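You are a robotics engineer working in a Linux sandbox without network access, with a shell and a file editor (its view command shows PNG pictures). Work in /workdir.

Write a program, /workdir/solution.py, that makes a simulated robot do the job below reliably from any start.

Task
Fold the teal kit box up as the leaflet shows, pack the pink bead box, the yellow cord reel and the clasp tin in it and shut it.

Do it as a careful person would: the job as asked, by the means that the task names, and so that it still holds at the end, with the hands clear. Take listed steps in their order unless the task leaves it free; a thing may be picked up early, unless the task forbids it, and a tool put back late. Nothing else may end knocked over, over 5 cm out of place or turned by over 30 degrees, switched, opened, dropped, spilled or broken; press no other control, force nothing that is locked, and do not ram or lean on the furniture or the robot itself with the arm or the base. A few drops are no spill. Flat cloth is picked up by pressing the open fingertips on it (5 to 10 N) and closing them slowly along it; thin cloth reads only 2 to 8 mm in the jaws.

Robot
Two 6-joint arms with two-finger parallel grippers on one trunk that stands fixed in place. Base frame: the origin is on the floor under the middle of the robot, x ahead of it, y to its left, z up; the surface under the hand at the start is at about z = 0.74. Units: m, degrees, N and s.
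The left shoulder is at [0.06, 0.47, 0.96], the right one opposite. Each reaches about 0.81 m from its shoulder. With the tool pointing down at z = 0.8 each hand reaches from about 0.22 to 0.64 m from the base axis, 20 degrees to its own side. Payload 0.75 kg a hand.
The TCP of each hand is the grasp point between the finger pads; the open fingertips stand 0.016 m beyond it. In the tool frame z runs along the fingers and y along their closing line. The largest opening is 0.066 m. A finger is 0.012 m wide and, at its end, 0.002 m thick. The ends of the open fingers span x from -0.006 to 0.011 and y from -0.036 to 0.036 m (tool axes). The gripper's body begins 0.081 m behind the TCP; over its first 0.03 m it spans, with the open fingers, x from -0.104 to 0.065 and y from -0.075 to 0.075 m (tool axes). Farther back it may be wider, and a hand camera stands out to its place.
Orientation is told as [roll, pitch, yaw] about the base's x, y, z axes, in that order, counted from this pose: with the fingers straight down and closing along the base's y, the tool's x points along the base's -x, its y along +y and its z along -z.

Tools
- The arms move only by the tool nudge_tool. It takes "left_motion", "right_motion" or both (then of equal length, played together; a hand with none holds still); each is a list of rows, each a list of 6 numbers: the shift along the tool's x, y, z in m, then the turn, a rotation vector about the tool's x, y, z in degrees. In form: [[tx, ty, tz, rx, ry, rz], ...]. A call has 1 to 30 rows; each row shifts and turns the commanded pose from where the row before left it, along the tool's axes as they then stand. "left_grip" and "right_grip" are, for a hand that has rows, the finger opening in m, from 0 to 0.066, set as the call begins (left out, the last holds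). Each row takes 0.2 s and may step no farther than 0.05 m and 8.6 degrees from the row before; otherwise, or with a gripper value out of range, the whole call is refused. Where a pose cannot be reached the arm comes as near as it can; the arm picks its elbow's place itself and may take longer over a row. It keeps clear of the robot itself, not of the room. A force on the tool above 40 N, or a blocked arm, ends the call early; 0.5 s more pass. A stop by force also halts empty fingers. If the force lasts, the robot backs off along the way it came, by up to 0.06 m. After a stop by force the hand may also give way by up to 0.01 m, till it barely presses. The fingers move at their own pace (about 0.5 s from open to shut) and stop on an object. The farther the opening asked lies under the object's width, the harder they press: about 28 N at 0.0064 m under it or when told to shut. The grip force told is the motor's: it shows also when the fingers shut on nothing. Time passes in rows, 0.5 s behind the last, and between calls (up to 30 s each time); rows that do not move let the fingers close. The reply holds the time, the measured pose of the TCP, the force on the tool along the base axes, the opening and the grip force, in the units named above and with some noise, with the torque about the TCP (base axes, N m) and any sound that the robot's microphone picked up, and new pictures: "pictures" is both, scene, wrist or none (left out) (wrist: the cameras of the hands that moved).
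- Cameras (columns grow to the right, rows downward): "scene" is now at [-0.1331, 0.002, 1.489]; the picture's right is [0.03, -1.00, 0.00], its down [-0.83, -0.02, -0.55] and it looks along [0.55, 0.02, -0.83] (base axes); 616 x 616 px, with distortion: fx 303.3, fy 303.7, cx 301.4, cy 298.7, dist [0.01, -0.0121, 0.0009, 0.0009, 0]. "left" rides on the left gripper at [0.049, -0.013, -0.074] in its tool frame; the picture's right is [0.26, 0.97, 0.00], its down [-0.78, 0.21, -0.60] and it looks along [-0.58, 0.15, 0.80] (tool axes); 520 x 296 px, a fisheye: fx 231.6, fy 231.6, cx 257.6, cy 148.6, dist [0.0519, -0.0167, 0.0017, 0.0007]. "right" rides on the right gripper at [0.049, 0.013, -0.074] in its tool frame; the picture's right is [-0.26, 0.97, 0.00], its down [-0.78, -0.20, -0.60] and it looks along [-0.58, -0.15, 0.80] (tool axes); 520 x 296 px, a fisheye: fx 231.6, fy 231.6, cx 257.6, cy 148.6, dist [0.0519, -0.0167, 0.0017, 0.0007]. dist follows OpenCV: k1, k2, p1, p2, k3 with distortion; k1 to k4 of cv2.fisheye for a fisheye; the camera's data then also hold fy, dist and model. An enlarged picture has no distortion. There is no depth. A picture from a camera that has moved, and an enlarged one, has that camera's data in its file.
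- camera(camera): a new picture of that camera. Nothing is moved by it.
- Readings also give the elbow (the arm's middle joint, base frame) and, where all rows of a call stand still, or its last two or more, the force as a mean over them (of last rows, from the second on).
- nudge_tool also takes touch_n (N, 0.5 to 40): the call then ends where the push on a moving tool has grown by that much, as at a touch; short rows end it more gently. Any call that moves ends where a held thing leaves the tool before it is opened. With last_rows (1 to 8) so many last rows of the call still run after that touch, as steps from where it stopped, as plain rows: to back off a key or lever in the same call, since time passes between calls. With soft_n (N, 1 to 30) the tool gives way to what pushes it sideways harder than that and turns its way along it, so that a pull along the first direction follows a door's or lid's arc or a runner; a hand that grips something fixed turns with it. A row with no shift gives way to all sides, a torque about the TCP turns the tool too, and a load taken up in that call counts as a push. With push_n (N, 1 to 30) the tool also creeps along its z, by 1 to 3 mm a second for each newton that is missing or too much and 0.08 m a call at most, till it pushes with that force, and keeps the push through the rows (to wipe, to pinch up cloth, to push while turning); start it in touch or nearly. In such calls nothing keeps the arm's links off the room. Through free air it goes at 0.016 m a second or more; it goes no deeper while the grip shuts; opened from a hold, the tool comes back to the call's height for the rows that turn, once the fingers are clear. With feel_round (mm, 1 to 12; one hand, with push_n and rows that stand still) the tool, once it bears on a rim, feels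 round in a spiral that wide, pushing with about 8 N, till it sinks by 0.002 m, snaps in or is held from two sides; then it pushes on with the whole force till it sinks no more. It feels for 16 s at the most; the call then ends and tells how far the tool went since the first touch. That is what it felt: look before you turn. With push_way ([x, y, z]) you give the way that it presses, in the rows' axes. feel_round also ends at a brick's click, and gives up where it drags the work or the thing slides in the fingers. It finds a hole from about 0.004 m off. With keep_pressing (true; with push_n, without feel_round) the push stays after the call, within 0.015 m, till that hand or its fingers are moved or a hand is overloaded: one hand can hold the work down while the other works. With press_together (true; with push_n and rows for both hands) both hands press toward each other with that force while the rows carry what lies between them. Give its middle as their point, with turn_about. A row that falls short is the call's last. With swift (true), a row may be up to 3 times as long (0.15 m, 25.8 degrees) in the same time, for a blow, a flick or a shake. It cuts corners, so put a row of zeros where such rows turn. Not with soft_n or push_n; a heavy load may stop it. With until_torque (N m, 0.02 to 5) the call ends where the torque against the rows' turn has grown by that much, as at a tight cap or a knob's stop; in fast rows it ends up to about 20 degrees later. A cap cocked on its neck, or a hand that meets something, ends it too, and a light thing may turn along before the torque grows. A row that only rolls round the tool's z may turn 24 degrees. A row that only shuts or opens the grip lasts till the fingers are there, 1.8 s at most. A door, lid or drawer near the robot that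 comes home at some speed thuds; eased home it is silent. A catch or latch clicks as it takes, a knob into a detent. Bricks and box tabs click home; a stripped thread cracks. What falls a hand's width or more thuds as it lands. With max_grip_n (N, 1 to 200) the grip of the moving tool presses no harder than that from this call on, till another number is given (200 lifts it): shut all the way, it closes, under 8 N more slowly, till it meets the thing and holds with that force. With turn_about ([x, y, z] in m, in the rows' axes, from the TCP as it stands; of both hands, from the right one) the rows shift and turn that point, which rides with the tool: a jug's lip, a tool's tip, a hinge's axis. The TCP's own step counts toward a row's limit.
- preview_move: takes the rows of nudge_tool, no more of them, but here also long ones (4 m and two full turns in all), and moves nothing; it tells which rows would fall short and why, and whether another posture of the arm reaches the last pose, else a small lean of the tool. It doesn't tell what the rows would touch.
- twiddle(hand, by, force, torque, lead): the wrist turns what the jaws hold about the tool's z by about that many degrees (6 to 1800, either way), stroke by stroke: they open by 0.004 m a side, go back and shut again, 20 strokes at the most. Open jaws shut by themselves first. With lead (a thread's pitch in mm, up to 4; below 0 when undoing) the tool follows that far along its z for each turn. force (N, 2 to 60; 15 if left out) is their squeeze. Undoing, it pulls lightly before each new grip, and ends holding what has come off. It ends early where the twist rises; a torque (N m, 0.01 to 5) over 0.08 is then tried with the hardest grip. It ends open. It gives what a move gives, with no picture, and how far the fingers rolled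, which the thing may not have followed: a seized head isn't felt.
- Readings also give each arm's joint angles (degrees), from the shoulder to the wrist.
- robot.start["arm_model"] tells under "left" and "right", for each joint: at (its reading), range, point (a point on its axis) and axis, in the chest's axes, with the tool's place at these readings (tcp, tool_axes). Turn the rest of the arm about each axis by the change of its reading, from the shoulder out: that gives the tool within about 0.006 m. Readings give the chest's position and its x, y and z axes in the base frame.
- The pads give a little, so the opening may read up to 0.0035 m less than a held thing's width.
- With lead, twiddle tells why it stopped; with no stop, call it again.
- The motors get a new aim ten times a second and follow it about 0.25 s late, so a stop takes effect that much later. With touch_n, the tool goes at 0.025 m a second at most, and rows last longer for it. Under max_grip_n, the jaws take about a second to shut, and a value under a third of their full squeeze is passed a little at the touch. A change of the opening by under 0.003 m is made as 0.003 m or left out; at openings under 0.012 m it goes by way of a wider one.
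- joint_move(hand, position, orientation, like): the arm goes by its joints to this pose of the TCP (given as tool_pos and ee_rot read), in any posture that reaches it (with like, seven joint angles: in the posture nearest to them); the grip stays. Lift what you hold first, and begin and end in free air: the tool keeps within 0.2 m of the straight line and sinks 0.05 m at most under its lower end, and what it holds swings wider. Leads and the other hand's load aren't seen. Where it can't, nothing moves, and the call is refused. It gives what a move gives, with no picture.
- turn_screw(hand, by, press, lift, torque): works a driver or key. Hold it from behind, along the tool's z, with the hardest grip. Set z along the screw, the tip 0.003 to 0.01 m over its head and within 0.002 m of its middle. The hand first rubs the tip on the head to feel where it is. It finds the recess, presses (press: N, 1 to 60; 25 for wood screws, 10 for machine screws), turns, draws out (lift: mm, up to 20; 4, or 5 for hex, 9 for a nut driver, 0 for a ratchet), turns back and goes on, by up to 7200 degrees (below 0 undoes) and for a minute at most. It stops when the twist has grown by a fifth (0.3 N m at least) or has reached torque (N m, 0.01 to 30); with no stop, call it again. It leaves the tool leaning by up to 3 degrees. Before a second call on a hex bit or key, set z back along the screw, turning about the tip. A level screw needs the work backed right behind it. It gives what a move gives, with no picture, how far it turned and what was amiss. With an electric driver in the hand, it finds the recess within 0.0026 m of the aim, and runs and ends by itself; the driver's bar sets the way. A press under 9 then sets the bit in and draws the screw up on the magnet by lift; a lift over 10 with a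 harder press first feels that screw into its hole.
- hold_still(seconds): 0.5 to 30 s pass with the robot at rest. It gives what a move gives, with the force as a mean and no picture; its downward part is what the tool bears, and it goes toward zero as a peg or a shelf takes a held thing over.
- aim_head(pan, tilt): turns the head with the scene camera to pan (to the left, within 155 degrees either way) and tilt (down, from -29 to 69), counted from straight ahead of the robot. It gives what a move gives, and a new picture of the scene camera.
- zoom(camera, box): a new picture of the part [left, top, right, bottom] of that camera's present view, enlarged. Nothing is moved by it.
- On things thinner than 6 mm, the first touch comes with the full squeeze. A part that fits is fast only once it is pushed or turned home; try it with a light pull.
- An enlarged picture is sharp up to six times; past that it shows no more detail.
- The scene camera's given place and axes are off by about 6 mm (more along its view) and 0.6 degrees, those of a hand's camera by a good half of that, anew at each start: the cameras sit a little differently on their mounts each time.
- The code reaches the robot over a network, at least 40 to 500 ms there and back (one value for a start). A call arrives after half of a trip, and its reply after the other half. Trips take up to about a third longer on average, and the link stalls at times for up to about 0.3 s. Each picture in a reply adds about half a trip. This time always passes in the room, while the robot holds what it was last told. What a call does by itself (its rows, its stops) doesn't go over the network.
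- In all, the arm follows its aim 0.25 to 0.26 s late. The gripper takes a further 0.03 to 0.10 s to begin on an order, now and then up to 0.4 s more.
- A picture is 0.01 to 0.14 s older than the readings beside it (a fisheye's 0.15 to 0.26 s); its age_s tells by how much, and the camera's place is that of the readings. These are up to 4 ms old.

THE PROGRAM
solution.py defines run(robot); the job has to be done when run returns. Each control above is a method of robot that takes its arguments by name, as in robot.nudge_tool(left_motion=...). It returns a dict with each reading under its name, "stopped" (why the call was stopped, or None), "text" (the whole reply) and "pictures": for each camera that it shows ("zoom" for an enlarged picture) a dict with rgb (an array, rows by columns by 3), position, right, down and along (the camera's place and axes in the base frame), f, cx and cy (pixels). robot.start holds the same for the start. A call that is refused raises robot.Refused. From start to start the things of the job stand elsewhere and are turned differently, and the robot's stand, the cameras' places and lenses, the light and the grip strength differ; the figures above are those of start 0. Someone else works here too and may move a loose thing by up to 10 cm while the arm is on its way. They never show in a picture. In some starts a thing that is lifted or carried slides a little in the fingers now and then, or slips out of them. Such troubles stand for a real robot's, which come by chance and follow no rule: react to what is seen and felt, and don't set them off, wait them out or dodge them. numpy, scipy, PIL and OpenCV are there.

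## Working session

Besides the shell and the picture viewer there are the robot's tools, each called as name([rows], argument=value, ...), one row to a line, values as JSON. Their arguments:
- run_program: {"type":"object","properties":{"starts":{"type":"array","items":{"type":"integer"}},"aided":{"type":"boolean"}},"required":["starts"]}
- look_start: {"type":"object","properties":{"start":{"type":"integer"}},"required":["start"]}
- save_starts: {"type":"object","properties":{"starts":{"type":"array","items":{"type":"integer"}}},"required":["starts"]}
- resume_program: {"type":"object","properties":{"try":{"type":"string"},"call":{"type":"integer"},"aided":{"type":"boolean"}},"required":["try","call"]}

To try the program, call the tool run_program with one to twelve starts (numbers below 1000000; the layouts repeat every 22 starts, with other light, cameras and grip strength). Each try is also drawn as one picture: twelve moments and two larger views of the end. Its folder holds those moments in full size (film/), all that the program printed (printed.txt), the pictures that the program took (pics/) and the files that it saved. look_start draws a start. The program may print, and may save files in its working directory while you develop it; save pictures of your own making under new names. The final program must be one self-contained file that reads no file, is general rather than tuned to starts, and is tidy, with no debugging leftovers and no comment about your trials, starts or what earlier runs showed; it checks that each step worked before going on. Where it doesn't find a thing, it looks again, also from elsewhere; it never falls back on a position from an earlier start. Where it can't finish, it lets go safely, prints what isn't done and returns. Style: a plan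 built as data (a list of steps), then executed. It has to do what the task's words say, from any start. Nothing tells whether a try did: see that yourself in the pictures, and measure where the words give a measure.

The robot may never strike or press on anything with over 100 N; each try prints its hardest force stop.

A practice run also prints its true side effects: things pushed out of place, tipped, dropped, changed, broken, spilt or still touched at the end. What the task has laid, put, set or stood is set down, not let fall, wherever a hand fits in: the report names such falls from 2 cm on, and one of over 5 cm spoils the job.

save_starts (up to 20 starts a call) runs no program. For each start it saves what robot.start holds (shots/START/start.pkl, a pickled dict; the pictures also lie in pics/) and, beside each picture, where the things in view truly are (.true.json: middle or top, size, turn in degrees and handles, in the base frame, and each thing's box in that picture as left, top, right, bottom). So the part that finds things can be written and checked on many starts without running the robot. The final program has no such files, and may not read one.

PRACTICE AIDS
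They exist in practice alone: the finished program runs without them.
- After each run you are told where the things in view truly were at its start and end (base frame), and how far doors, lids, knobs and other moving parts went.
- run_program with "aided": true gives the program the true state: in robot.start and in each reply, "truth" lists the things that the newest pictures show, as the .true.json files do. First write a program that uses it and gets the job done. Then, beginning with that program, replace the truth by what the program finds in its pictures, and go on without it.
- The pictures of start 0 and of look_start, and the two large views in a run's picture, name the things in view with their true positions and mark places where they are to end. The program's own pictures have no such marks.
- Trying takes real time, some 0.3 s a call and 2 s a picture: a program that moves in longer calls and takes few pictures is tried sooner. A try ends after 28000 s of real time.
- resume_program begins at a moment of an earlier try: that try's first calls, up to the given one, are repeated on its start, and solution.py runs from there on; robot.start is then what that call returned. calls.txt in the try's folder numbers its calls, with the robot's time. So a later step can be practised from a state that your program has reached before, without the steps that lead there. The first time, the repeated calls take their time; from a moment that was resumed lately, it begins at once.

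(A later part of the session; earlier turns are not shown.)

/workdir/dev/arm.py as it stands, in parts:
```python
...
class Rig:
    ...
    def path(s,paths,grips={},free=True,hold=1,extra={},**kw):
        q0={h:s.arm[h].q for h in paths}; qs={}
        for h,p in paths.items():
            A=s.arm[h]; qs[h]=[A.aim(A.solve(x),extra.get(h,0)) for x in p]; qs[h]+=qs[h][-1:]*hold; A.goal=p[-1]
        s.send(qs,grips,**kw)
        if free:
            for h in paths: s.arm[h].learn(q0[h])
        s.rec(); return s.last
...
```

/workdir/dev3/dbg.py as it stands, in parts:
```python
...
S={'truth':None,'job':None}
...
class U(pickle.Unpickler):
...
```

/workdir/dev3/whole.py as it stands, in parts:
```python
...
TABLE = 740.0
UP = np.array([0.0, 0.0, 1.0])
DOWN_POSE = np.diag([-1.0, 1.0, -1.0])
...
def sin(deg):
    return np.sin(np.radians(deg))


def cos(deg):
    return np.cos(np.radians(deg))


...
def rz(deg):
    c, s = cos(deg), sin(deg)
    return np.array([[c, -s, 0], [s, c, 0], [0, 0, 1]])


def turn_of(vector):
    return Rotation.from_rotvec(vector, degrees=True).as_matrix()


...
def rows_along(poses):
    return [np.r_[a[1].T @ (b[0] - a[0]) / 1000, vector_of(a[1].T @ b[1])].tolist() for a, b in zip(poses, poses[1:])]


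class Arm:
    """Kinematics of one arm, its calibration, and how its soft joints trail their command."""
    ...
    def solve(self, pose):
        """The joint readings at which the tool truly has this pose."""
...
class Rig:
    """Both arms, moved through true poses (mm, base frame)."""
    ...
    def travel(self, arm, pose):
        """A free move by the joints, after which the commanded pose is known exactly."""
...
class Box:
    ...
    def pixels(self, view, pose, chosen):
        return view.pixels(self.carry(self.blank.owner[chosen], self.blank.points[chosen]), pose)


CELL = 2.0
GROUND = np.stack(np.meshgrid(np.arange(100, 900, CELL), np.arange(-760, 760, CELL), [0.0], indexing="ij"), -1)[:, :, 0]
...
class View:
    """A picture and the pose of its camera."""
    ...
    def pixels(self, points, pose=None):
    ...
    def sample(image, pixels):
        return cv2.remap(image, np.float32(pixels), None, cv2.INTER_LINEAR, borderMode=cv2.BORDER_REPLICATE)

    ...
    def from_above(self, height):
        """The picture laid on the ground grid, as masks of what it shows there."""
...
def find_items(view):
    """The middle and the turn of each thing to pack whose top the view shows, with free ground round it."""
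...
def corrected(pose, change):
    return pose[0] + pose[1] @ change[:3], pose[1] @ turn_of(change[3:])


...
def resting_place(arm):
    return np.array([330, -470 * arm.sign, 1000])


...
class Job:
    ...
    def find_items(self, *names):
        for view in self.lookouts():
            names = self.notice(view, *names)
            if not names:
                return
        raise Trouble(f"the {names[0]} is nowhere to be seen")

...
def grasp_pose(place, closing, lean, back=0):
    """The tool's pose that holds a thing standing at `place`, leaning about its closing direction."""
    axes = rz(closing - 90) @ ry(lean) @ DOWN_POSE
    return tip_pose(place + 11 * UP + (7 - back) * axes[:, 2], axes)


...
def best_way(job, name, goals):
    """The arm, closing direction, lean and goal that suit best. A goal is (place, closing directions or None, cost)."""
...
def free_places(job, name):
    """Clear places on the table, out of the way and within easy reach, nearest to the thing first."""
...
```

```bash
cd /workdir && cat tmp/packmc.py | head -60; ls runs/094_start34/pics | tail -30 | tr '\n' ' '; cat dev/v | head -30
```

```text
import sys,os; os.environ['OMP_NUM_THREADS']='1'; sys.path.insert(0,'/workdir/dev3')
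import mock; from mock import *
import multiprocessing as mp
def one(a):
    n,seed=a; rng=np.random.default_rng(seed*100+n); L=LAY[n]; rb=Robot(n); rb.aim_head=lambda **k:rb.start; job=Job(rb)
    near,foot,ends=L['bounds']; mid=np.mean(ends); job.near,job.foot,job.ends=near,foot,(min(ends[0],mid-150),max(ends[1],min(mid+150,170)))
    job.box=job.box.placed(*L['box']); job.front_arm,job.back_arm=sorted(job.arms,key=lambda arm:arm.sign*job.box.way(0,1)[1])
    job.box=job.box.placed(*job.home(1)); I={}
    for k,(p,t) in L['items'].items():
        for _ in range(300):
            q=p+np.r_[rng.uniform(-1,1,2)*(0 if seed==0 and _==0 else 60+_),0]; r=min(np.linalg.norm((q-a.shoulder)[:2]) for a in job.arms)
            if not in_the_way(job,q[None],.6*ITEMS[k][0])[0] and (r<max(600,min(np.linalg.norm((p-a.shoulder)[:2]) for a in job.arms)+20)) and q[0]>near+25 and (q[0]<foot-50 or abs(q[1])>270) and all(np.linalg.norm(q-v[0])>75 for v in I.values()): break
        I[k]=(q,t if seed==0 else rng.uniform(0,180))
    job.items=I; job.box=job.box.folded({**{k:90 for k in NAMES[1:]},**OPEN_WIDE}); job.box=job.box.placed(*(job.home()+rng.uniform(-1,1,3)*[10,10,3])+[0,6*-job.front_arm.sign,0])
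    job.find_items=job.look=lambda *a:0; out=[]
    def mv(job,name,goals):
        t=time.time(); bw=best_way(job,name,goals); pts=obstacles(job,name); cw=carrying(job,name,*bw)[1]; job.items[name]=(bw[3]*[1,1,0]+TABLE*UP,bw[4]-90)
        out.append((name.split()[-1],'F' if bw[0] is job.front_arm else 'B',bw[2],tuple(job.box.local(bw[3])[:2].round().astype(int).tolist()),clearance(pts,cw[0]),clearance(pts,cw[-1],ITEMS[name][1]+10),time.time()-t))
    W.move_item=mv
    for name in ITEMS:
        try: pack(job,name)
        except Trouble as e: print(n,seed,e,I[name],job.box.state[:3],job.foot,job.ends)
    return out
if __name__=='__main__':
    R=sum(mp.Pool(2).map(one,[(n,s) for n in range(22) for s in range(int(sys.argv[1]))]),[]); import collections
    G=collections.defaultdict(list)
    for r in R: G[r[0],r[1],r[3]].append((abs(r[2]),)+r[4:])
    for k,g in sorted(G.items()): g=np.array(g); print(k,len(g),'lean mean/max %.0f/%.0f  gaps min %.0f/%.0f med %.0f  t %.1f'%(g[:,0].mean(),g[:,0].max(),g[:,1].min(),g[:,2].min(),np.median(g[:,2]),g[:,3].max()))
093_left.json 093_left.png 107_zoom.json 107_zoom.png 108_zoom.json 108_zoom.png 112_zoom.json 112_zoom.png 113_zoom.json 113_zoom.png 114_zoom.json 114_zoom.png 115_zoom.json 115_zoom.png 119_zoom.json 119_zoom.png 120_zoom.json 120_zoom.png 121_zoom.json 121_zoom.png 122_zoom.json 122_zoom.png 125_zoom.json 125_zoom.png 127_zoom.json 127_zoom.png 128_zoom.json 128_zoom.png 129_zoom.json 129_zoom.png #!/usr/bin/env python3
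# dev/v cols width run:pic run:pic ...   -> tmp/a.png
import sys,glob,cv2,numpy as np
cols,W=int(sys.argv[1]),int(sys.argv[2]); ims=[]
for a in sys.argv[3:]:
    r,ps=a.split(':'); d=glob.glob('/workdir/runs/'+r)[0]
    for p in ps.split(','):
        if '-' in p:
            lo,hi=map(int,p.split('-')); fs=sorted([f for f in glob.glob(d+'/pics/*.png') if lo<=int(f.split('/')[-1].split('_')[0])<=hi],key=lambda f:int(f.split('/')[-1].split('_')[0]))
        else: fs=glob.glob(d+'/pics/%03d_*.png'%int(p)) if p.isdigit() else sorted(glob.glob(d+'/'+p))
        for f in fs:
            im=cv2.imread(f); im=cv2.resize(im,(W,int(W*im.shape[0]/im.shape[1])),interpolation=cv2.INTER_AREA); cv2.putText(im,r[-7:]+' '+f.split('/')[-1][:-4],(4,16),0,.5,(0,255,255),1); ims.append(im)
rows=[]
for i in range(0,len(ims),cols):
    g=ims[i:i+cols]; H=max(x.shape[0] for x in g); g=[np.pad(x,((0,H-x.shape[0]),(0,0),(0,0))) for x in g]
    rows.append(np.pad(np.hstack(g),((0,0),(0,W*(cols-len(g))),(0,0))))
cv2.imwrite('/workdir/tmp/a.png',np.vstack(rows)); print(len(ims))
```

```bash
cd /workdir && cat dev3/p3_sight.py
```

```text
CELL = 2.0
GROUND = np.stack(np.meshgrid(np.arange(100, 900, CELL), np.arange(-760, 760, CELL), [0.0], indexing="ij"), -1)[:, :, 0]
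ITEMS = {"pink bead box": (70.0, 48.0, 20.0), "yellow cord reel": (50.0, 50.0, 19.0), "clasp tin": (46.0, 46.0, 18.0)}


class View:
    """A picture and the pose of its camera."""

    def __init__(self, picture):
        self.rgb = cv2.GaussianBlur(np.asarray(picture["rgb"], np.float32), (0, 0), 0.6)
        axes = np.column_stack([picture[key] for key in ("right", "down", "along")])
        self.pose = 1000 * np.array(picture["position"]), Rotation.from_matrix(axes).as_matrix()
        self.focal = np.array([picture["f"], picture.get("fy", picture["f"])])
        self.centre = np.array([picture["cx"], picture["cy"]])
        self.fisheye = picture["dist"] if picture.get("model") == "fisheye" else None
        self.teal = np.maximum(self.rgb[..., 1] - 1.15 * self.rgb[..., 0], -5)

    def pixels(self, points, pose=None):
        eye, axes = pose or self.pose
        seen = (points - eye) @ axes
        if self.fisheye is None:
            return self.centre + self.focal * seen[..., :2] / np.maximum(seen[..., 2:], 1)
        off = np.maximum(np.hypot(seen[..., 0], seen[..., 1]), 1e-6)
        angle = np.minimum(np.arctan2(off, seen[..., 2]), 1.5)
        angle = angle * np.polyval(np.r_[self.fisheye[::-1], 1], angle**2)
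        return self.centre + self.focal * seen[..., :2] * (angle / off)[..., None]

    def holds(self, pixels):
        return ((pixels > 3) & (pixels < np.array(self.teal.shape[::-1]) - 4)).all(-1)

    @staticmethod
    def sample(image, pixels):
        return cv2.remap(image, np.float32(pixels), None, cv2.INTER_LINEAR, borderMode=cv2.BORDER_REPLICATE)

    def drops(self, pixels, normals, reach):
        """How steeply the teal fades at steps of half a pixel along each normal."""
        steps = np.arange(-reach - 1, reach + 1.1, 0.5)
        profile = self.sample(self.teal, pixels[:, None] + steps[:, None] * normals[:, None])
        return steps[2:-2], (profile[:, :-4] - profile[:, 4:]) / (np.maximum(profile[:, :-4], 0) + 12)

    def edges(self, pixels, normals, reach):
        """The nearest place along each normal where teal ends, and whether there is one."""
        steps, drop = self.drops(pixels, normals, reach)
        rows = np.arange(len(pixels))
        best = np.argmax(np.minimum(drop, 0.45) * (1 - 0.4 * abs(steps) / reach), 1)
        near = np.clip(best[:, None] + np.arange(-5, 6), 0, len(steps) - 1)
        profile = self.sample(self.teal, pixels[:, None] + steps[near][..., None] * normals[:, None])
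        fall = np.maximum(-np.diff(profile), 0) ** 3 + 1e-9
        offset = (fall * (steps[near][:, 1:] - 0.25)).sum(1) / fall.sum(1)
        return pixels + offset[:, None] * normals, (drop[rows, best] > 0.28) & (profile.max(1) > 14)

    def from_above(self, height):
        """The picture laid on the ground grid, as masks of what it shows there."""
        pixels = self.pixels(GROUND + (TABLE + height) * UP)
        red, green, blue = np.moveaxis(self.sample(self.rgb, pixels) * self.holds(pixels)[..., None], -1, 0) + 1
        tint, warmth, teal = np.sqrt(red * blue) / green, red / blue, (red < 0.64 * np.minimum(green, blue * 1.1)) & (green > 20)
        greenish = (abs(tint - 0.86) < 0.07) & (abs(warmth - 1.03) < 0.2) & (green > 70)
        if greenish.sum() < 200:
            return dict.fromkeys(("teal", "table", "yellow", "other", "pink"), np.zeros_like(teal))
        tint, warmth = tint / np.median(tint[greenish]), warmth / np.median(warmth[greenish])
        light = green / np.median(green[greenish])
        lit = light > 0.38
        yellow = lit & (warmth > 1.5) & (tint < 1)
        return {"teal": teal, "table": (light > 0.2) & (abs(tint - 1) < 0.07) & (abs(warmth - 1) < 0.3), "yellow": yellow,
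                "other": lit & (tint > 1.075) | yellow, "pink": lit & (tint > 1.25)}


def align(views, setting, start, spread, reaches, panels=None):
    """Tunes the numbers from which `setting` makes a box and the views' poses, till its edges lie on theirs.

    Returns the numbers and the share of each view's expected edges that fit."""
    numbers, blank = np.array(start, float), Box.blank
    for reach in reaches:
        box, poses = setting(numbers)
        matches, expected = [], []
        for view, pose in zip(views, poses):
            chosen, normals = box.borders(view, pose, panels)
            expected.append(max(len(chosen), 1))
            found, good = view.edges(box.pixels(view, pose, chosen), normals, reach) if len(chosen) else (normals, [])
            matches.append((chosen[good], normals[good], found[good]))

        def misses(values):
            moved, places = setting(values)
            points = moved.carry(blank.owner, blank.points)
            return np.concatenate([((view.pixels(points[chosen], place) - found) * normals).sum(1)
                                   for view, place, (chosen, normals, found) in zip(views, places, matches)])

        miss = misses(numbers)
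        slopes = np.column_stack([(misses(numbers + step) - miss) / 0.02 for step in 0.02 * np.eye(len(numbers))])
        change = np.zeros(len(numbers))
        for scale in np.geomspace(reach, max(0.2 * reach, 0.7), 5):
            weights = 0.2 / (1 + ((miss + slopes @ change) / scale) ** 2) ** 2
            firmness = slopes.T @ (slopes * weights[:, None]) + np.diag(1 / spread**2)
            change = -np.linalg.solve(firmness, slopes.T @ (weights * miss) + (numbers - start) / spread**2)
        numbers += change
    fits = np.split(abs(miss + slopes @ change) < 1.3, np.cumsum([len(match[0]) for match in matches])[:-1])
    return numbers, np.array([fit.sum() for fit in fits]) / expected


def agreement(box, views, panels):
    """How well these panels' edges lie on edges in the views."""
    total = 0.0
    for view in views:
        chosen, normals = box.borders(view, view.pose, panels)
        if len(chosen):
            total += (np.clip(view.drops(box.pixels(view, view.pose, chosen), normals, 2)[1].max(1), 0, 0.5) - 0.12).sum()
    return total


def shadow(box, eye):
    """The cells of the ground grid that the box covers, seen from `eye`."""
    mask = np.zeros(GROUND.shape[:2], np.uint8)
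    for outline in box.outlines():
        spots = eye + (outline - eye) * (TABLE - eye[2]) / (outline[:, 2:] - eye[2])
        cv2.fillPoly(mask, [np.int32(np.round((spots - GROUND[0, 0])[:, 1::-1] / CELL))], 1)
    return mask


def largest(mask):
    _, labels, stats, _ = cv2.connectedComponentsWithStats(np.uint8(mask))
    return labels == 1 + np.argmax(np.r_[stats[1:, cv2.CC_STAT_AREA], 0])


def shown(box, view, panel):
    """The share of a panel's cut edges that a view shows where they should be."""
    chosen, normals = box.borders(view, view.pose, [NAMES.index(panel)])
    cut = Box.blank.cut[chosen]
    return view.edges(box.pixels(view, view.pose, chosen[cut]), normals[cut], 4)[1].mean() if cut.any() else 0.0


def locate(boxes, view):
    """Of boxes that differ in turn and folding, the one that covers the teal in the view best, in that place."""
    ground = view.from_above(0)
    votes = np.float32(ground["teal"]) - ground["table"] - 0.5 * ground["other"]
    best = 0.0, None
    for box in boxes:
        mask = shadow(box.placed(450, 0, box.turn), view.pose[0])
        score = fftconvolve(votes, mask[::-1, ::-1], "same")
        peak = np.unravel_index(np.argmax(score), score.shape)
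        if score[peak] > max(best[0], 0.35 * mask.sum()):
            best = score[peak], box.placed(*(GROUND[peak][:2] - CELL - [50, 0]), box.turn)
    if not best[0]:
        raise Trouble("the box is not in view")
    return best[1]


def footprint(name, turn, margin):
    """The cells that a thing covers, with a margin round it, about its middle."""
    length, width, _ = ITEMS[name]
    x, y, _ = np.moveaxis((GROUND[:61, :61] - GROUND[30, 30]) @ rz(turn), -1, 0)
    return (np.hypot(x, y) if length == width else np.maximum(abs(x) - (length - width) / 2, abs(y))) < width / 2 + margin


def share(mask, shape):
    """For every cell: how much of the shape, laid about that cell, the mask fills."""
    return cv2.filter2D(np.float32(mask), -1, np.float32(shape) / shape.sum(), borderType=cv2.BORDER_CONSTANT)


def find_items(view):
    """The middle and the turn of each thing to pack whose top the view shows, with free ground round it."""
    tops, ground, found, eye = view.from_above(19.5), view.from_above(0), {}, view.pose[0]
    steep = np.linalg.norm((GROUND - eye)[..., :2], axis=2) < 1.5 * (eye[2] - TABLE)
    free = tops["table"] | tops["teal"] | ground["table"] | ground["teal"]
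    solid = cv2.morphologyEx(np.uint8(tops["other"]), cv2.MORPH_CLOSE, np.ones((4, 4))) > 0
    yellow, pink = (share(tops[colour], footprint("clasp tin", 0, 0)) for colour in ("yellow", "pink"))
    for name, coloured, best in (("yellow cord reel", yellow > 0.35, 1.4),
                                 ("pink bead box", (pink > 0.08) & (yellow < 0.1), 1.45),
                                 ("clasp tin", (pink < 0.04) & (yellow < 0.1), 1.72)):
        taken = False
        for turn in range(0, 180, 4 if ITEMS[name][0] > ITEMS[name][1] else 180):
            rim = footprint(name, turn, 7) & ~footprint(name, turn, 1)
            score = (share(solid, footprint(name, turn, -1)) + share(free, rim)) * (coloured & steep)
            if score.max() > best:
                best, peak = score.max(), np.unravel_index(np.argmax(score), score.shape)
                found[name] = GROUND[peak] + TABLE * UP, float(turn)
                taken = share(score == best, footprint(name, turn, 5)) > 1e-4
        solid, free = solid > taken, free | taken
    return found


def table_bounds(view):
    """The table's near edge straight ahead, the leaflet's foot beyond it, and the foot's two ends."""
    ground = view.from_above(0)
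    free = largest(cv2.morphologyEx(np.uint8(ground["table"] | ground["teal"]), cv2.MORPH_CLOSE, np.ones((3, 3))))
    x, y = GROUND[:, 0, 0], GROUND[0, :, 1]
    near = np.percentile(x[free[:, abs(y) < 220].argmax(0)], 75)
    leaflet = largest(ground["other"] & ((x > near + 200) & (x < near + 440))[:, None] & (abs(y) < 420))
    if not leaflet.any():
        return near, x[-1], (0, 0)
    foot = np.percentile(x[leaflet.argmax(0)][leaflet.any(0)], 20)
    return near, foot, y[leaflet[x < foot + 30].any(0)][[0, -1]]
```

```bash
cd /workdir && cat > tmp/ld.py <<'E'
import sys,json,pickle,io,glob; sys.path.insert(0,'/workdir/dev3')
import dbg; from dbg import *
from PIL import Image
def load(run,call):
    S['robot']=None
    t,q,i,b=pickle.load(open(glob.glob(f'/workdir/runs/{run}/job_{call:04d}.pkl')[0],'rb')); return U(io.BytesIO(b)).load()
def view(run,n,job=None):
    f=glob.glob(f'/workdir/runs/{run}/pics/{n:03d}_*.png')[0]; d=json.load(open(f[:-4]+'.json')); d['rgb']=np.array(Image.open(f).convert('RGB'))
    v=W.View(d)
    if job and 'zoom' in f: v.pose=corrected(v.pose,job.eyes.head)
    return v
W.best_way=W.best_way.__closure__[[c.cell_contents.__name__ if callable(c.cell_contents) else '' for c in W.best_way.__closure__].index('best_way')].cell_contents
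E
cat > tmp/t1.py <<'E'
from ld import *
job=load('094_start34',72); v=view('094_start34',129,job); job.items=find_items(v); print(job.items,job.foot,job.ends,job.near)
job.park=lambda *a:0; job.eyes.table=lambda:v
P=free_places(job,'yellow cord reel'); print(len(P),np.array(P[:40:4])[:,:2].tolist())
g=v.from_above(0); im=np.zeros(GROUND.shape[:2]+(3,),np.uint8); im[g['table']]=(90,90,90); im[g['teal']]=(150,150,0); im[g['other']]=(0,0,255)
for p in P: c=((p-GROUND[0,0])/CELL)[:2].astype(int); cv2.circle(im,(int(c[1]),int(c[0])),2,(0,255,0),-1)
rgb=np.uint8(v.sample(v.rgb,v.pixels(GROUND+TABLE*UP)))[...,::-1]
cv2.imwrite('a.png',np.vstack([im[::-1,::-1],rgb[::-1,::-1]]))
E
cd tmp && python3 t1.py
```

```text
{'yellow cord reel': (array([310., 264., 740.]), 0.0), 'pink bead box': (array([546., 374., 740.]), 52.0), 'clasp tin': (array([ 392., -472.,  740.]), 0.0)} 564.0 [-382.   50.] 224.0
133 [[500.0, -408.0], [532.0, -424.0], [532.0, -440.0], [564.0, -440.0], [484.0, -472.0], [516.0, -472.0], [548.0, -472.0], [516.0, -488.0], [628.0, -456.0], [500.0, -504.0]]
```

View /workdir/tmp/a.png

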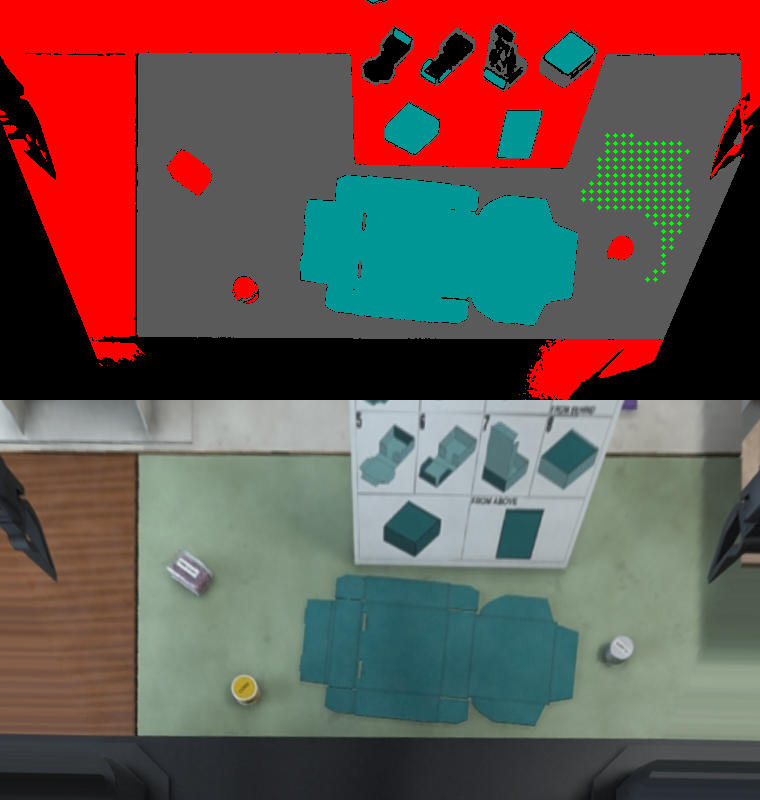

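```bash
cd /workdir; grep -h "meet the robot's body" runs/*/log.txt | wc -l; grep -l "meet the robot's body" runs/*/log.txt | tr '\n' ' '; cat > tmp/t2.py <<'E'
from ld import *
import glob
f=sorted(glob.glob('/workdir/runs/094_start23/job_*.pkl'))[-1]; job=load('094_start23',int(f[-8:-4])); a=job.rig.arms['left']
for lean in (0,10,20,28,36):
  for back in (0,65):
    p=grasp_pose(np.array([340,506,740.]),286,lean,back); q=a.solve(p); print(lean,back,q,p[0]-200*p[1][:,2],np.linalg.norm(p[0]-200*p[1][:,2]-a.shoulder).round())
E
cd tmp; python3 t2.py; sed -n '/def preview/,/^$/p' ../dev3/mock.py; sed -n 1,40p ../dev3/mock.py
```

```text
19
runs/017_start8/log.txt runs/024_start8/log.txt runs/026_start8/log.txt runs/030_start8/log.txt runs/034_start8/log.txt runs/036_start8/log.txt runs/077_start19/log.txt runs/094_start23/log.txt """dry run without the simulator: kinematics only, ideal box"""
import sys,pickle,time,traceback; sys.path.insert(0,'/workdir/dev3')
import whole as W
from whole import *
np.set_printoptions(precision=0,suppress=True,linewidth=200)
LAY=pickle.load(open('/workdir/tmp/layouts.pkl','rb'))
def seg(a,b,n=6): return np.linspace(a,b,n)
BODY=np.vstack([seg([-40,-78,-74],[-40,78,-74]),seg([25,-78,-74],[25,78,-74]),seg([-40,-78,-109],[-40,78,-109]),seg([25,-78,-109],[25,78,-109]),[[65,-20,-72],[65,20,-72],[65,0,-92]],seg([-105,-25,-99],[-105,25,-99],3),seg([-105,-25,-144],[-105,25,-144],3),seg([-70,0,-99],[-70,0,-144],2),seg([0,0,-110],[0,0,-230])])
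class Robot:
    class Refused(Exception): pass
    def __init__(s,n):
        s.start=pickle.load(open(f'/workdir/shots/{n}/start.pkl','rb')); s.A={h:Arm(h) for h in('left','right')}; s.calls=0; s.rows=0; s.worst={}; s.step=''; s.held=None; s.job=None
        for a in s.A.values(): a.read(s.start); a.cmd=a.forward(a.q); a.w=66
    def note(s,k,v):
        if v<s.worst.get(k,(1e9,))[0]: s.worst[k]=(round(v),s.step+':%d'%[f.lineno for f in traceback.extract_stack() if 'whole' in f.filename][0])
    def pts(s,a):
        p,R=a.forward(a.q); f=np.array([[4,sd*(a.w/2+b*.3),16-b] for sd in(1,-1) for b in range(0,80,15)]); _,_,P=a.chain(a.q)
        h=p+np.vstack([BODY,f])@R.T; up=UP*max(0,TABLE+2-h[len(BODY):,2].min()); return h+up,seg(P[2],P[3],8)+up
    def check(s,a,travel):
        (h1,f1),(h2,f2)=[s.pts(b) for b in s.A.values()]; d=lambda x,y:np.linalg.norm(x[:,None]-y,axis=2).min()
        s.note('hands'+' shut'*('shut' in s.step),min(d(h1,h2),d(h1,f2)-30,d(f1,h2)-30,d(f1,f2)-60)); J=s.job
        if J and J.near:
            s.note('leaflet'+'T'*travel,J.room(a.forward(a.q))); h=s.pts(a)[0]
            s.note('body z',h[:len(BODY),2].min()-TABLE)
            if travel and 'measure' not in s.step:
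                o=np.vstack([seg(p,q,10) for ol in J.box.outlines() for p,q in zip(ol,np.roll(ol,1,0))]); s.note('boxT',d(h,o))
            if travel: s.note('zT',h[:,2].min()-TABLE)
            s.note('platform',min([p[0] for p in h if p[2]<840]+[999]))
    def actual(s,a,q): return q-SLACK-SAG*a.torques(q,UP,(0,0,-140.))
    def reply(s):
        r={'stopped':None,'text':'click','t':s.calls}; s.calls+=1
        for h,a in s.A.items():
            p,R=a.forward(a.q); r.update({h+'_tool_pos':list(p/1000),h+'_ee_rot':list(Rotation.from_matrix(R@DOWN_POSE).as_euler('xyz',degrees=True)),h+'_joint angles':list(np.insert(a.q,2,0)),h+'_wrist_force':[0,0,12.],h+'_opening':a.w/1000})
        return r
    def joint_move(s,hand,position,orientation,like):
        a=s.A[hand]; q=np.delete(like,2); a.cmd=a.forward(q)
        for a.q in np.linspace(a.q,s.actual(a,q),10): s.check(a,True)
        return s.reply()
    def nudge_tool(s,**k):
        H=[h for h in s.A if h+'_motion' in k]; assert len({len(k[h+'_motion']) for h in H})==1 and len(k[H[0]+'_motion'])<=30Traceback (most recent call last):
  File "/workdir/tmp/t2.py", line 6, in <module>
    p=grasp_pose(np.array([340,506,740.]),286,lean,back); q=a.solve(p); print(lean,back,q,p[0]-200*p[1][:,2],np.linalg.norm(p[0]-200*p[1][:,2]-a.shoulder).round())
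                                                            ~~~~~~~^^^
  File "/workdir/dev3/whole.py", line 159, in solve
    raise Trouble(f"a pose lies beyond the {self.name} arm's joint limits")
whole.Trouble: a pose lies beyond the left arm's joint limits
```

```bash
cd /workdir && cat > solution.py <<'E'
import sys; sys.path.insert(0,'/workdir/dev3')
from whole import *
import pickle
def run(robot):
    rig=Rig(robot); rng=np.random.default_rng(int(1e4*robot.start['left_tool_pos'][0])); out=[]
    for a in rig.arms.values(): rig.travel(a,(resting_place(a),DOWN_POSE))
    a=rig.arms['left']
    for y0 in (500,350,200,50,-100):
        rig.travel(a,(np.array([400,y0,900.]),DOWN_POSE)); n=0
        while n<150:
            p=np.array([rng.uniform(200,400),y0+rng.uniform(-75,75),rng.uniform(760,900)]); h=rng.uniform(-100,100)
            R=turn_of(rng.uniform(0,50)*np.array([sin(h),-cos(h),0]))@rz(rng.uniform(-130,130))@DOWN_POSE
            try: q=a.solve((p,R))
            except Trouble: continue
            n+=1; t=robot.preview_move(left_motion=rows_along([a.command,(p,R)]))['text']; out.append((p,R,q,t))
    pickle.dump(out,open('probe.pkl','wb'))
E
```

```text
(no output)
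```

run_program(starts=[1,2], aided=true)

```text
start 1: the program crashed; ended at 42 s after 606 calls; force stops 0; side effects: none; picture: runs/095_start1/film.png
truly, at the start (base frame, m): teal kit box middle [0.351, -0.028, 0.741], turned -12.0 degrees; pink bead box middle [0.333, 0.405, 0.75], turned -164.0 degrees; teal kit box inside top [0.351, -0.026, 0.743], turned -12.0 degrees; yellow cord reel middle [0.632, 0.269, 0.75], turned -134.0 degrees; clasp tin middle [0.389, -0.368, 0.749], turned 93.0 degrees; teal kit box lid middle [0.395, 0.189, 0.741], turned to 0.0 degrees (shut 90.0, open 0.0); teal kit box lid flap middle [0.416, 0.29, 0.741], turned to 0.0 degrees (shut 90.0, open 0.0); teal kit box left lid wing middle [0.295, 0.213, 0.741], turned to 0.0 degrees (shut 90.0, open 0.0); teal kit box front wall middle [0.328, -0.139, 0.741], turned to -0.0 degrees (shut 90.0, open 0.0); teal kit box wall top middle [0.322, -0.168, 0.741], turned to -0.0 degrees (shut 90.0, open 0.0); teal kit box right lid wing middle [0.496, 0.172, 0.741], turned to 0.0 degrees (shut 90.0, open 0.0); teal kit box inner wall middle [0.316, -0.197, 0.741], turned to -0.0 degrees (shut 90.0, open 0.0); teal kit box back wall middle [0.374, 0.083, 0.741], turned to -0.0 degrees (shut 90.0, open 0.0); teal kit box right front ear middle [0.439, -0.161, 0.741], turned to -0.0 degrees (shut 90.0, open 0.0); teal kit box left front ear middle [0.218, -0.116, 0.741], turned to -0.0 degrees (shut 90.0, open 0.0); teal kit box left back ear middle [0.263, 0.105, 0.741], turned to 0.0 degrees (shut 90.0, open 0.0)
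truly, at the end (base frame, m): teal kit box middle [0.351, -0.028, 0.741], turned -12.0 degrees; pink bead box middle [0.333, 0.405, 0.75], turned -164.0 degrees; teal kit box inside top [0.351, -0.026, 0.743], turned -12.0 degrees; yellow cord reel middle [0.632, 0.269, 0.75], turned -134.0 degrees; clasp tin middle [0.389, -0.368, 0.749], turned 93.0 degrees; teal kit box back wall middle [0.374, 0.083, 0.741], turned to -0.0 degrees (shut 90.0, open 0.0); teal kit box right back ear middle [0.484, 0.06, 0.741], turned to 0.0 degrees (shut 90.0, open 0.0); teal kit box right side middle [0.462, -0.051, 0.741], turned to -0.0 degrees (shut 90.0, open 0.0); teal kit box lid middle [0.395, 0.189, 0.741], turned to 0.0 degrees (shut 90.0, open 0.0); teal kit box left back ear middle [0.263, 0.105, 0.741], turned to 0.0 degrees (shut 90.0, open 0.0); teal kit box right lid wing middle [0.496, 0.172, 0.741], turned to 0.0 degrees (shut 90.0, open 0.0); teal kit box left side middle [0.24, -0.005, 0.741], turned to -0.0 degrees (shut 90.0, open 0.0); teal kit box left lid wing middle [0.295, 0.213, 0.741], turned to 0.0 degrees (shut 90.0, open 0.0); teal kit box front wall middle [0.328, -0.139, 0.741], turned to -0.0 degrees (shut 90.0, open 0.0); teal kit box right front ear middle [0.439, -0.161, 0.741], turned to -0.0 degrees (shut 90.0, open 0.0); teal kit box wall top middle [0.322, -0.168, 0.741], turned to -0.0 degrees (shut 90.0, open 0.0)
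truly, parts that move: teal kit box lid turns from 90 (shut) to 0 (open) degrees: 0 at the start, 0 to 0 on the way, 0 at the end; teal kit box lid flap turns from 90 (shut) to 0 (open) degrees: 0 at the start, 0 to 0 on the way, 0 at the end; teal kit box left lid wing turns from 90 (shut) to 0 (open) degrees: 0 at the start, 0 to 0 on the way, 0 at the end; teal kit box front wall turns from 90 (shut) to 0 (open) degrees: -0 at the start, -0 to -0 on the way, -0 at the end; teal kit box wall top turns from 90 (shut) to 0 (open) degrees: -0 at the start, -0 to -0 on the way, -0 at the end; teal kit box right lid wing turns from 90 (shut) to 0 (open) degrees: 0 at the start, 0 to 0 on the way, 0 at the end; teal kit box inner wall turns from 90 (shut) to 0 (open) degrees: -0 at the start, -0 to -0 on the way, -0 at the end; teal kit box back wall turns from 90 (shut) to 0 (open) degrees: -0 at the start, -0 to -0 on the way, -0 at the end
Traceback (most recent call last):
  File "solution.py", line 9, in run
    rig.travel(a,(np.array([400,y0,900.]),DOWN_POSE)); n=0
    ~~~~~~~~~~^^^^^^^^^^^^^^^^^^^^^^^^^^^^^^^^^^^^^^^
  File "/workdir/dev3/whole.py", line 210, in travel
    q = arm.aim(arm.solve(pose))
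                ~~~~~~~~~^^^^^^
  File "/workdir/dev3/whole.py", line 157, in solve
    q = self.inverse((p, tilt.T @ pose[1])) - self.cal[:6]
        ~~~~~~~~~~~~^^^^^^^^^^^^^^^^^^^^^^^
  File "/workdir/dev3/whole.py", line 123, in inverse
    raise Trouble(f"a pose is out of the {self.name} arm's reach")
whole.Trouble: a pose is out of the left arm's reach

start 2: the program crashed; ended at 136 s after 606 calls; force stops 0; side effects: none; picture: runs/095_start2/film.png
truly, at the start (base frame, m): teal kit box middle [0.38, 0.095, 0.741], turned 177.0 degrees; pink bead box middle [0.36, 0.435, 0.75], turned 171.0 degrees; teal kit box inside top [0.38, 0.094, 0.743], turned 177.0 degrees; yellow cord reel middle [0.619, 0.251, 0.75], turned 124.0 degrees; clasp tin middle [0.365, -0.405, 0.749], turned -60.0 degrees; teal kit box back wall middle [0.373, -0.018, 0.741], turned to -0.0 degrees (shut 90.0, open 0.0); teal kit box lid middle [0.367, -0.125, 0.741], turned to 0.0 degrees (shut 90.0, open 0.0); teal kit box right back ear middle [0.26, -0.01, 0.741], turned to 0.0 degrees (shut 90.0, open 0.0); teal kit box right lid wing middle [0.265, -0.123, 0.741], turned to 0.0 degrees (shut 90.0, open 0.0); teal kit box left lid wing middle [0.469, -0.135, 0.741], turned to 0.0 degrees (shut 90.0, open 0.0); teal kit box left back ear middle [0.486, -0.023, 0.741], turned to 0.0 degrees (shut 90.0, open 0.0); teal kit box lid flap middle [0.361, -0.229, 0.741], turned to 0.0 degrees (shut 90.0, open 0.0); teal kit box right side middle [0.267, 0.102, 0.741], turned to -0.0 degrees (shut 90.0, open 0.0); teal kit box wall top middle [0.388, 0.238, 0.741], turned to -0.0 degrees (shut 90.0, open 0.0); teal kit box front wall middle [0.386, 0.209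, 0.741], turned to -0.0 degrees (shut 90.0, open 0.0); teal kit box inner wall middle [0.389, 0.268, 0.741], turned to -0.0 degrees (shut 90.0, open 0.0)
truly, at the end (base frame, m): teal kit box middle [0.38, 0.095, 0.741], turned 177.0 degrees; pink bead box middle [0.36, 0.435, 0.75], turned 171.0 degrees; teal kit box inside top [0.38, 0.094, 0.743], turned 177.0 degrees; yellow cord reel middle [0.619, 0.251, 0.75], turned 124.0 degrees; clasp tin middle [0.365, -0.405, 0.749], turned -60.0 degrees; teal kit box back wall middle [0.373, -0.018, 0.741], turned to -0.0 degrees (shut 90.0, open 0.0); teal kit box left side middle [0.493, 0.089, 0.741], turned to -0.0 degrees (shut 90.0, open 0.0); teal kit box left back ear middle [0.486, -0.023, 0.741], turned to 0.0 degrees (shut 90.0, open 0.0); teal kit box right side middle [0.267, 0.102, 0.741], turned to -0.0 degrees (shut 90.0, open 0.0); teal kit box right back ear middle [0.26, -0.01, 0.741], turned to 0.0 degrees (shut 90.0, open 0.0); teal kit box front wall middle [0.386, 0.209, 0.741], turned to -0.0 degrees (shut 90.0, open 0.0); teal kit box lid middle [0.367, -0.125, 0.741], turned to 0.0 degrees (shut 90.0, open 0.0); teal kit box left front ear middle [0.499, 0.201, 0.741], turned to -0.0 degrees (shut 90.0, open 0.0); teal kit box wall top middle [0.388, 0.238, 0.741], turned to -0.0 degrees (shut 90.0, open 0.0); teal kit box left lid wing middle [0.469, -0.135, 0.741], turned to 0.0 degrees (shut 90.0, open 0.0); teal kit box right front ear middle [0.273, 0.214, 0.741], turned to -0.0 degrees (shut 90.0, open 0.0)
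truly, parts that move: teal kit box back wall turns from 90 (shut) to 0 (open) degrees: -0 at the start, -0 to -0 on the way, -0 at the end; teal kit box lid turns from 90 (shut) to 0 (open) degrees: 0 at the start, 0 to 0 on the way, 0 at the end; teal kit box right back ear turns from 90 (shut) to 0 (open) degrees: 0 at the start, 0 to 0 on the way, 0 at the end; teal kit box right lid wing turns from 90 (shut) to 0 (open) degrees: 0 at the start, 0 to 0 on the way, 0 at the end; teal kit box left lid wing turns from 90 (shut) to 0 (open) degrees: 0 at the start, 0 to 0 on the way, 0 at the end; teal kit box left back ear turns from 90 (shut) to 0 (open) degrees: 0 at the start, 0 to 0 on the way, 0 at the end; teal kit box lid flap turns from 90 (shut) to 0 (open) degrees: 0 at the start, 0 to 0 on the way, 0 at the end; teal kit box right side turns from 90 (shut) to 0 (open) degrees: -0 at the start, -0 to -0 on the way, -0 at the end
Traceback (most recent call last):
  File "solution.py", line 9, in run
    rig.travel(a,(np.array([400,y0,900.]),DOWN_POSE)); n=0
    ~~~~~~~~~~^^^^^^^^^^^^^^^^^^^^^^^^^^^^^^^^^^^^^^^
  File "/workdir/dev3/whole.py", line 210, in travel
    q = arm.aim(arm.solve(pose))
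                ~~~~~~~~~^^^^^^
  File "/workdir/dev3/whole.py", line 157, in solve
    q = self.inverse((p, tilt.T @ pose[1])) - self.cal[:6]
        ~~~~~~~~~~~~^^^^^^^^^^^^^^^^^^^^^^^
  File "/workdir/dev3/whole.py", line 123, in inverse
    raise Trouble(f"a pose is out of the {self.name} arm's reach")
whole.Trouble: a pose is out of the left arm's reach
```

```bash
cd /workdir && sed -i 's/(500,350,200,50,-100)/(500,420,330,200,60)/; s/n<150/n<260/' solution.py
```

```text
(no output)
```

run_program(starts=[1], aided=true)

```text
start 1: the program ran to its end; ended at 82 s after 1307 calls; force stops 0; side effects: none; picture: runs/096_start1/film.png
truly, at the start (base frame, m): teal kit box middle [0.351, -0.028, 0.741], turned -12.0 degrees; pink bead box middle [0.333, 0.405, 0.75], turned -164.0 degrees; teal kit box inside top [0.351, -0.026, 0.743], turned -12.0 degrees; yellow cord reel middle [0.632, 0.269, 0.75], turned -134.0 degrees; clasp tin middle [0.389, -0.368, 0.749], turned 93.0 degrees; teal kit box lid middle [0.395, 0.189, 0.741], turned to 0.0 degrees (shut 90.0, open 0.0); teal kit box lid flap middle [0.416, 0.29, 0.741], turned to 0.0 degrees (shut 90.0, open 0.0); teal kit box left lid wing middle [0.295, 0.213, 0.741], turned to 0.0 degrees (shut 90.0, open 0.0); teal kit box front wall middle [0.328, -0.139, 0.741], turned to -0.0 degrees (shut 90.0, open 0.0); teal kit box wall top middle [0.322, -0.168, 0.741], turned to -0.0 degrees (shut 90.0, open 0.0); teal kit box right lid wing middle [0.496, 0.172, 0.741], turned to 0.0 degrees (shut 90.0, open 0.0); teal kit box inner wall middle [0.316, -0.197, 0.741], turned to -0.0 degrees (shut 90.0, open 0.0); teal kit box back wall middle [0.374, 0.083, 0.741],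 turned to -0.0 degrees (shut 90.0, open 0.0); teal kit box right front ear middle [0.439, -0.161, 0.741], turned to -0.0 degrees (shut 90.0, open 0.0); teal kit box left front ear middle [0.218, -0.116, 0.741], turned to -0.0 degrees (shut 90.0, open 0.0); teal kit box left back ear middle [0.263, 0.105, 0.741], turned to 0.0 degrees (shut 90.0, open 0.0)
truly, at the end (base frame, m): teal kit box middle [0.351, -0.028, 0.741], turned -12.0 degrees; pink bead box middle [0.333, 0.405, 0.75], turned -164.0 degrees; teal kit box inside top [0.351, -0.026, 0.743], turned -12.0 degrees; yellow cord reel middle [0.632, 0.269, 0.75], turned -134.0 degrees; clasp tin middle [0.389, -0.368, 0.749], turned 93.0 degrees; teal kit box back wall middle [0.374, 0.083, 0.741], turned to -0.0 degrees (shut 90.0, open 0.0); teal kit box right back ear middle [0.484, 0.06, 0.741], turned to 0.0 degrees (shut 90.0, open 0.0); teal kit box right side middle [0.462, -0.051, 0.741], turned to -0.0 degrees (shut 90.0, open 0.0); teal kit box lid middle [0.395, 0.189, 0.741], turned to 0.0 degrees (shut 90.0, open 0.0); teal kit box left back ear middle [0.263, 0.105, 0.741], turned to 0.0 degrees (shut 90.0, open 0.0); teal kit box right lid wing middle [0.496, 0.172, 0.741], turned to 0.0 degrees (shut 90.0, open 0.0); teal kit box left side middle [0.24, -0.005, 0.741], turned to -0.0 degrees (shut 90.0, open 0.0); teal kit box left lid wing middle [0.295, 0.213, 0.741], turned to 0.0 degrees (shut 90.0, open 0.0); teal kit box front wall middle [0.328, -0.139, 0.741], turned to -0.0 degrees (shut 90.0, open 0.0); teal kit box right front ear middle [0.439, -0.161, 0.741], turned to -0.0 degrees (shut 90.0, open 0.0); teal kit box lid flap middle [0.416, 0.29, 0.741], turned to 0.0 degrees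 (shut 90.0, open 0.0)
truly, parts that move: teal kit box lid turns from 90 (shut) to 0 (open) degrees: 0 at the start, 0 to 0 on the way, 0 at the end; teal kit box lid flap turns from 90 (shut) to 0 (open) degrees: 0 at the start, 0 to 0 on the way, 0 at the end; teal kit box left lid wing turns from 90 (shut) to 0 (open) degrees: 0 at the start, 0 to 0 on the way, 0 at the end; teal kit box front wall turns from 90 (shut) to 0 (open) degrees: -0 at the start, -0 to -0 on the way, -0 at the end; teal kit box wall top turns from 90 (shut) to 0 (open) degrees: -0 at the start, -0 to -0 on the way, -0 at the end; teal kit box right lid wing turns from 90 (shut) to 0 (open) degrees: 0 at the start, 0 to 0 on the way, 0 at the end; teal kit box inner wall turns from 90 (shut) to 0 (open) degrees: -0 at the start, -0 to -0 on the way, -0 at the end; teal kit box back wall turns from 90 (shut) to 0 (open) degrees: -0 at the start, -0 to -0 on the way, -0 at the end
```

```bash
cd /workdir && cat > tmp/t3.py <<'E'
import sys; sys.path.insert(0,'/workdir/dev3')
from whole import *
import pickle,collections,re
np.set_printoptions(precision=0,suppress=True,linewidth=200)
D=pickle.load(open('/workdir/runs/096_start1/probe.pkl','rb')); a=Arm('left')
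C=collections.Counter(re.sub(r'[-\d.]+','#',d[3].split('\n')[0])[:170] for d in D)
for k,v in C.most_common(6): print(v,k)
W=np.array([d[0]-200*d[1][:,2] for d in D]); bad=np.array(["robot's body" in d[3] for d in D])
for y in range(-50,620,50):
    m=(W[:,1]>=y)&(W[:,1]<y+50); print(y,(m&bad).sum(),m.sum(),np.sort(W[m&bad,0])[-5:],np.sort(W[m&~bad,0])[:5])
E
python3 tmp/t3.py
```

```text
1044 every row is in reach
99 left hand would fall short: row # (row #: the arm would meet the robot's body; short by # m and # degrees; no clear posture reaches the last pose from here; it does with 
61 left hand would fall short: row # (row #: the arm would meet the robot's body; short by # m and # degrees; no clear posture reaches the last pose from here)
60 left hand would fall short: row # (row #: joint # at its end (# is at the shoulder); short by # m and # degrees; another posture of the arm reaches the last pose)
15 left hand would fall short: row # (row #: joint # at its end (# is at the shoulder); short by # m and # degrees; no clear posture reaches the last pose from here; it does
12 left hand would fall short: row # (row #: the arm can't take that pose from this posture; short by # m and # degrees; another posture of the arm reaches the last pose)
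-50 5 51 [118. 118. 125. 167. 229.] [121. 158. 167. 168. 175.]
0 6 62 [132. 143. 147. 195. 236.] [ 96.  97. 110. 136. 140.]
50 9 82 [162. 171. 203. 204. 232.] [ 76. 134. 143. 147. 181.]
100 4 85 [ 97. 119. 199. 211.] [ 95. 141. 156. 159. 167.]
150 12 104 [166. 174. 183. 199. 201.] [104. 112. 117. 130. 131.]
200 9 88 [187. 196. 197. 202. 226.] [ 84. 111. 123. 127. 137.]
250 11 118 [199. 200. 200. 204. 205.] [102. 108. 123. 124. 130.]
300 18 130 [211. 226. 228. 231. 239.] [ 75. 114. 115. 125. 139.]
350 18 139 [185. 193. 194. 195. 215.] [ 92. 120. 142. 164. 165.]
400 19 133 [191. 199. 202. 206. 224.] [136. 168. 179. 191. 194.]
450 15 131 [223. 223. 224. 227. 231.] [104. 156. 172. 173. 177.]
500 22 84 [197. 199. 201. 216. 221.] [164. 178. 180. 187. 194.]
550 9 58 [170. 197. 202. 238. 243.] [128. 152. 185. 193. 196.]
600 3 18 [124. 222. 230.] [186. 187. 203. 211. 233.]
```

```bash
cd /workdir && cat >> tmp/t3.py <<'E'
print()
H=np.array([[-40,-78,-74],[-40,78,-74],[25,-78,-74],[25,78,-74],[65,0,-72],[-105,-25,-99],[-105,25,-99],[-105,0,-144],[0,0,-230]],float)
P=np.array([d[0]+H@d[1].T for d in D]); ok=np.array(['every row' in d[3] for d in D]); Q=np.array([d[2] for d in D])
im=np.full((900,1500,3),255,np.uint8)
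for i in np.where(ok|bad)[0]:
    k=np.argmin(P[i,:,0]); p=P[i,k]; c=(0,0,255) if bad[i] else (0,160,0)
    cv2.circle(im,(int((p[1]+100)*1.2),int(p[0]*2)),3,c,-1)
    cv2.circle(im,(int(950+(p[2]-750)*1.5),int(p[0]*2)),3,c,-1)
for x in range(0,450,50): cv2.line(im,(0,2*x),(1500,2*x),(200,200,200)); cv2.putText(im,str(x),(0,2*x),0,.5,0)
for y in range(-100,700,100): cv2.putText(im,str(y),(int((y+100)*1.2),690),0,.5,0)
for z in range(750,1100,50): cv2.putText(im,str(z),(int(950+(z-750)*1.5),690),0,.5,0)
cv2.imwrite('/workdir/tmp/a.png',im[:700])
E
python3 tmp/t3.py >/dev/null
```

```text
(no output)
```

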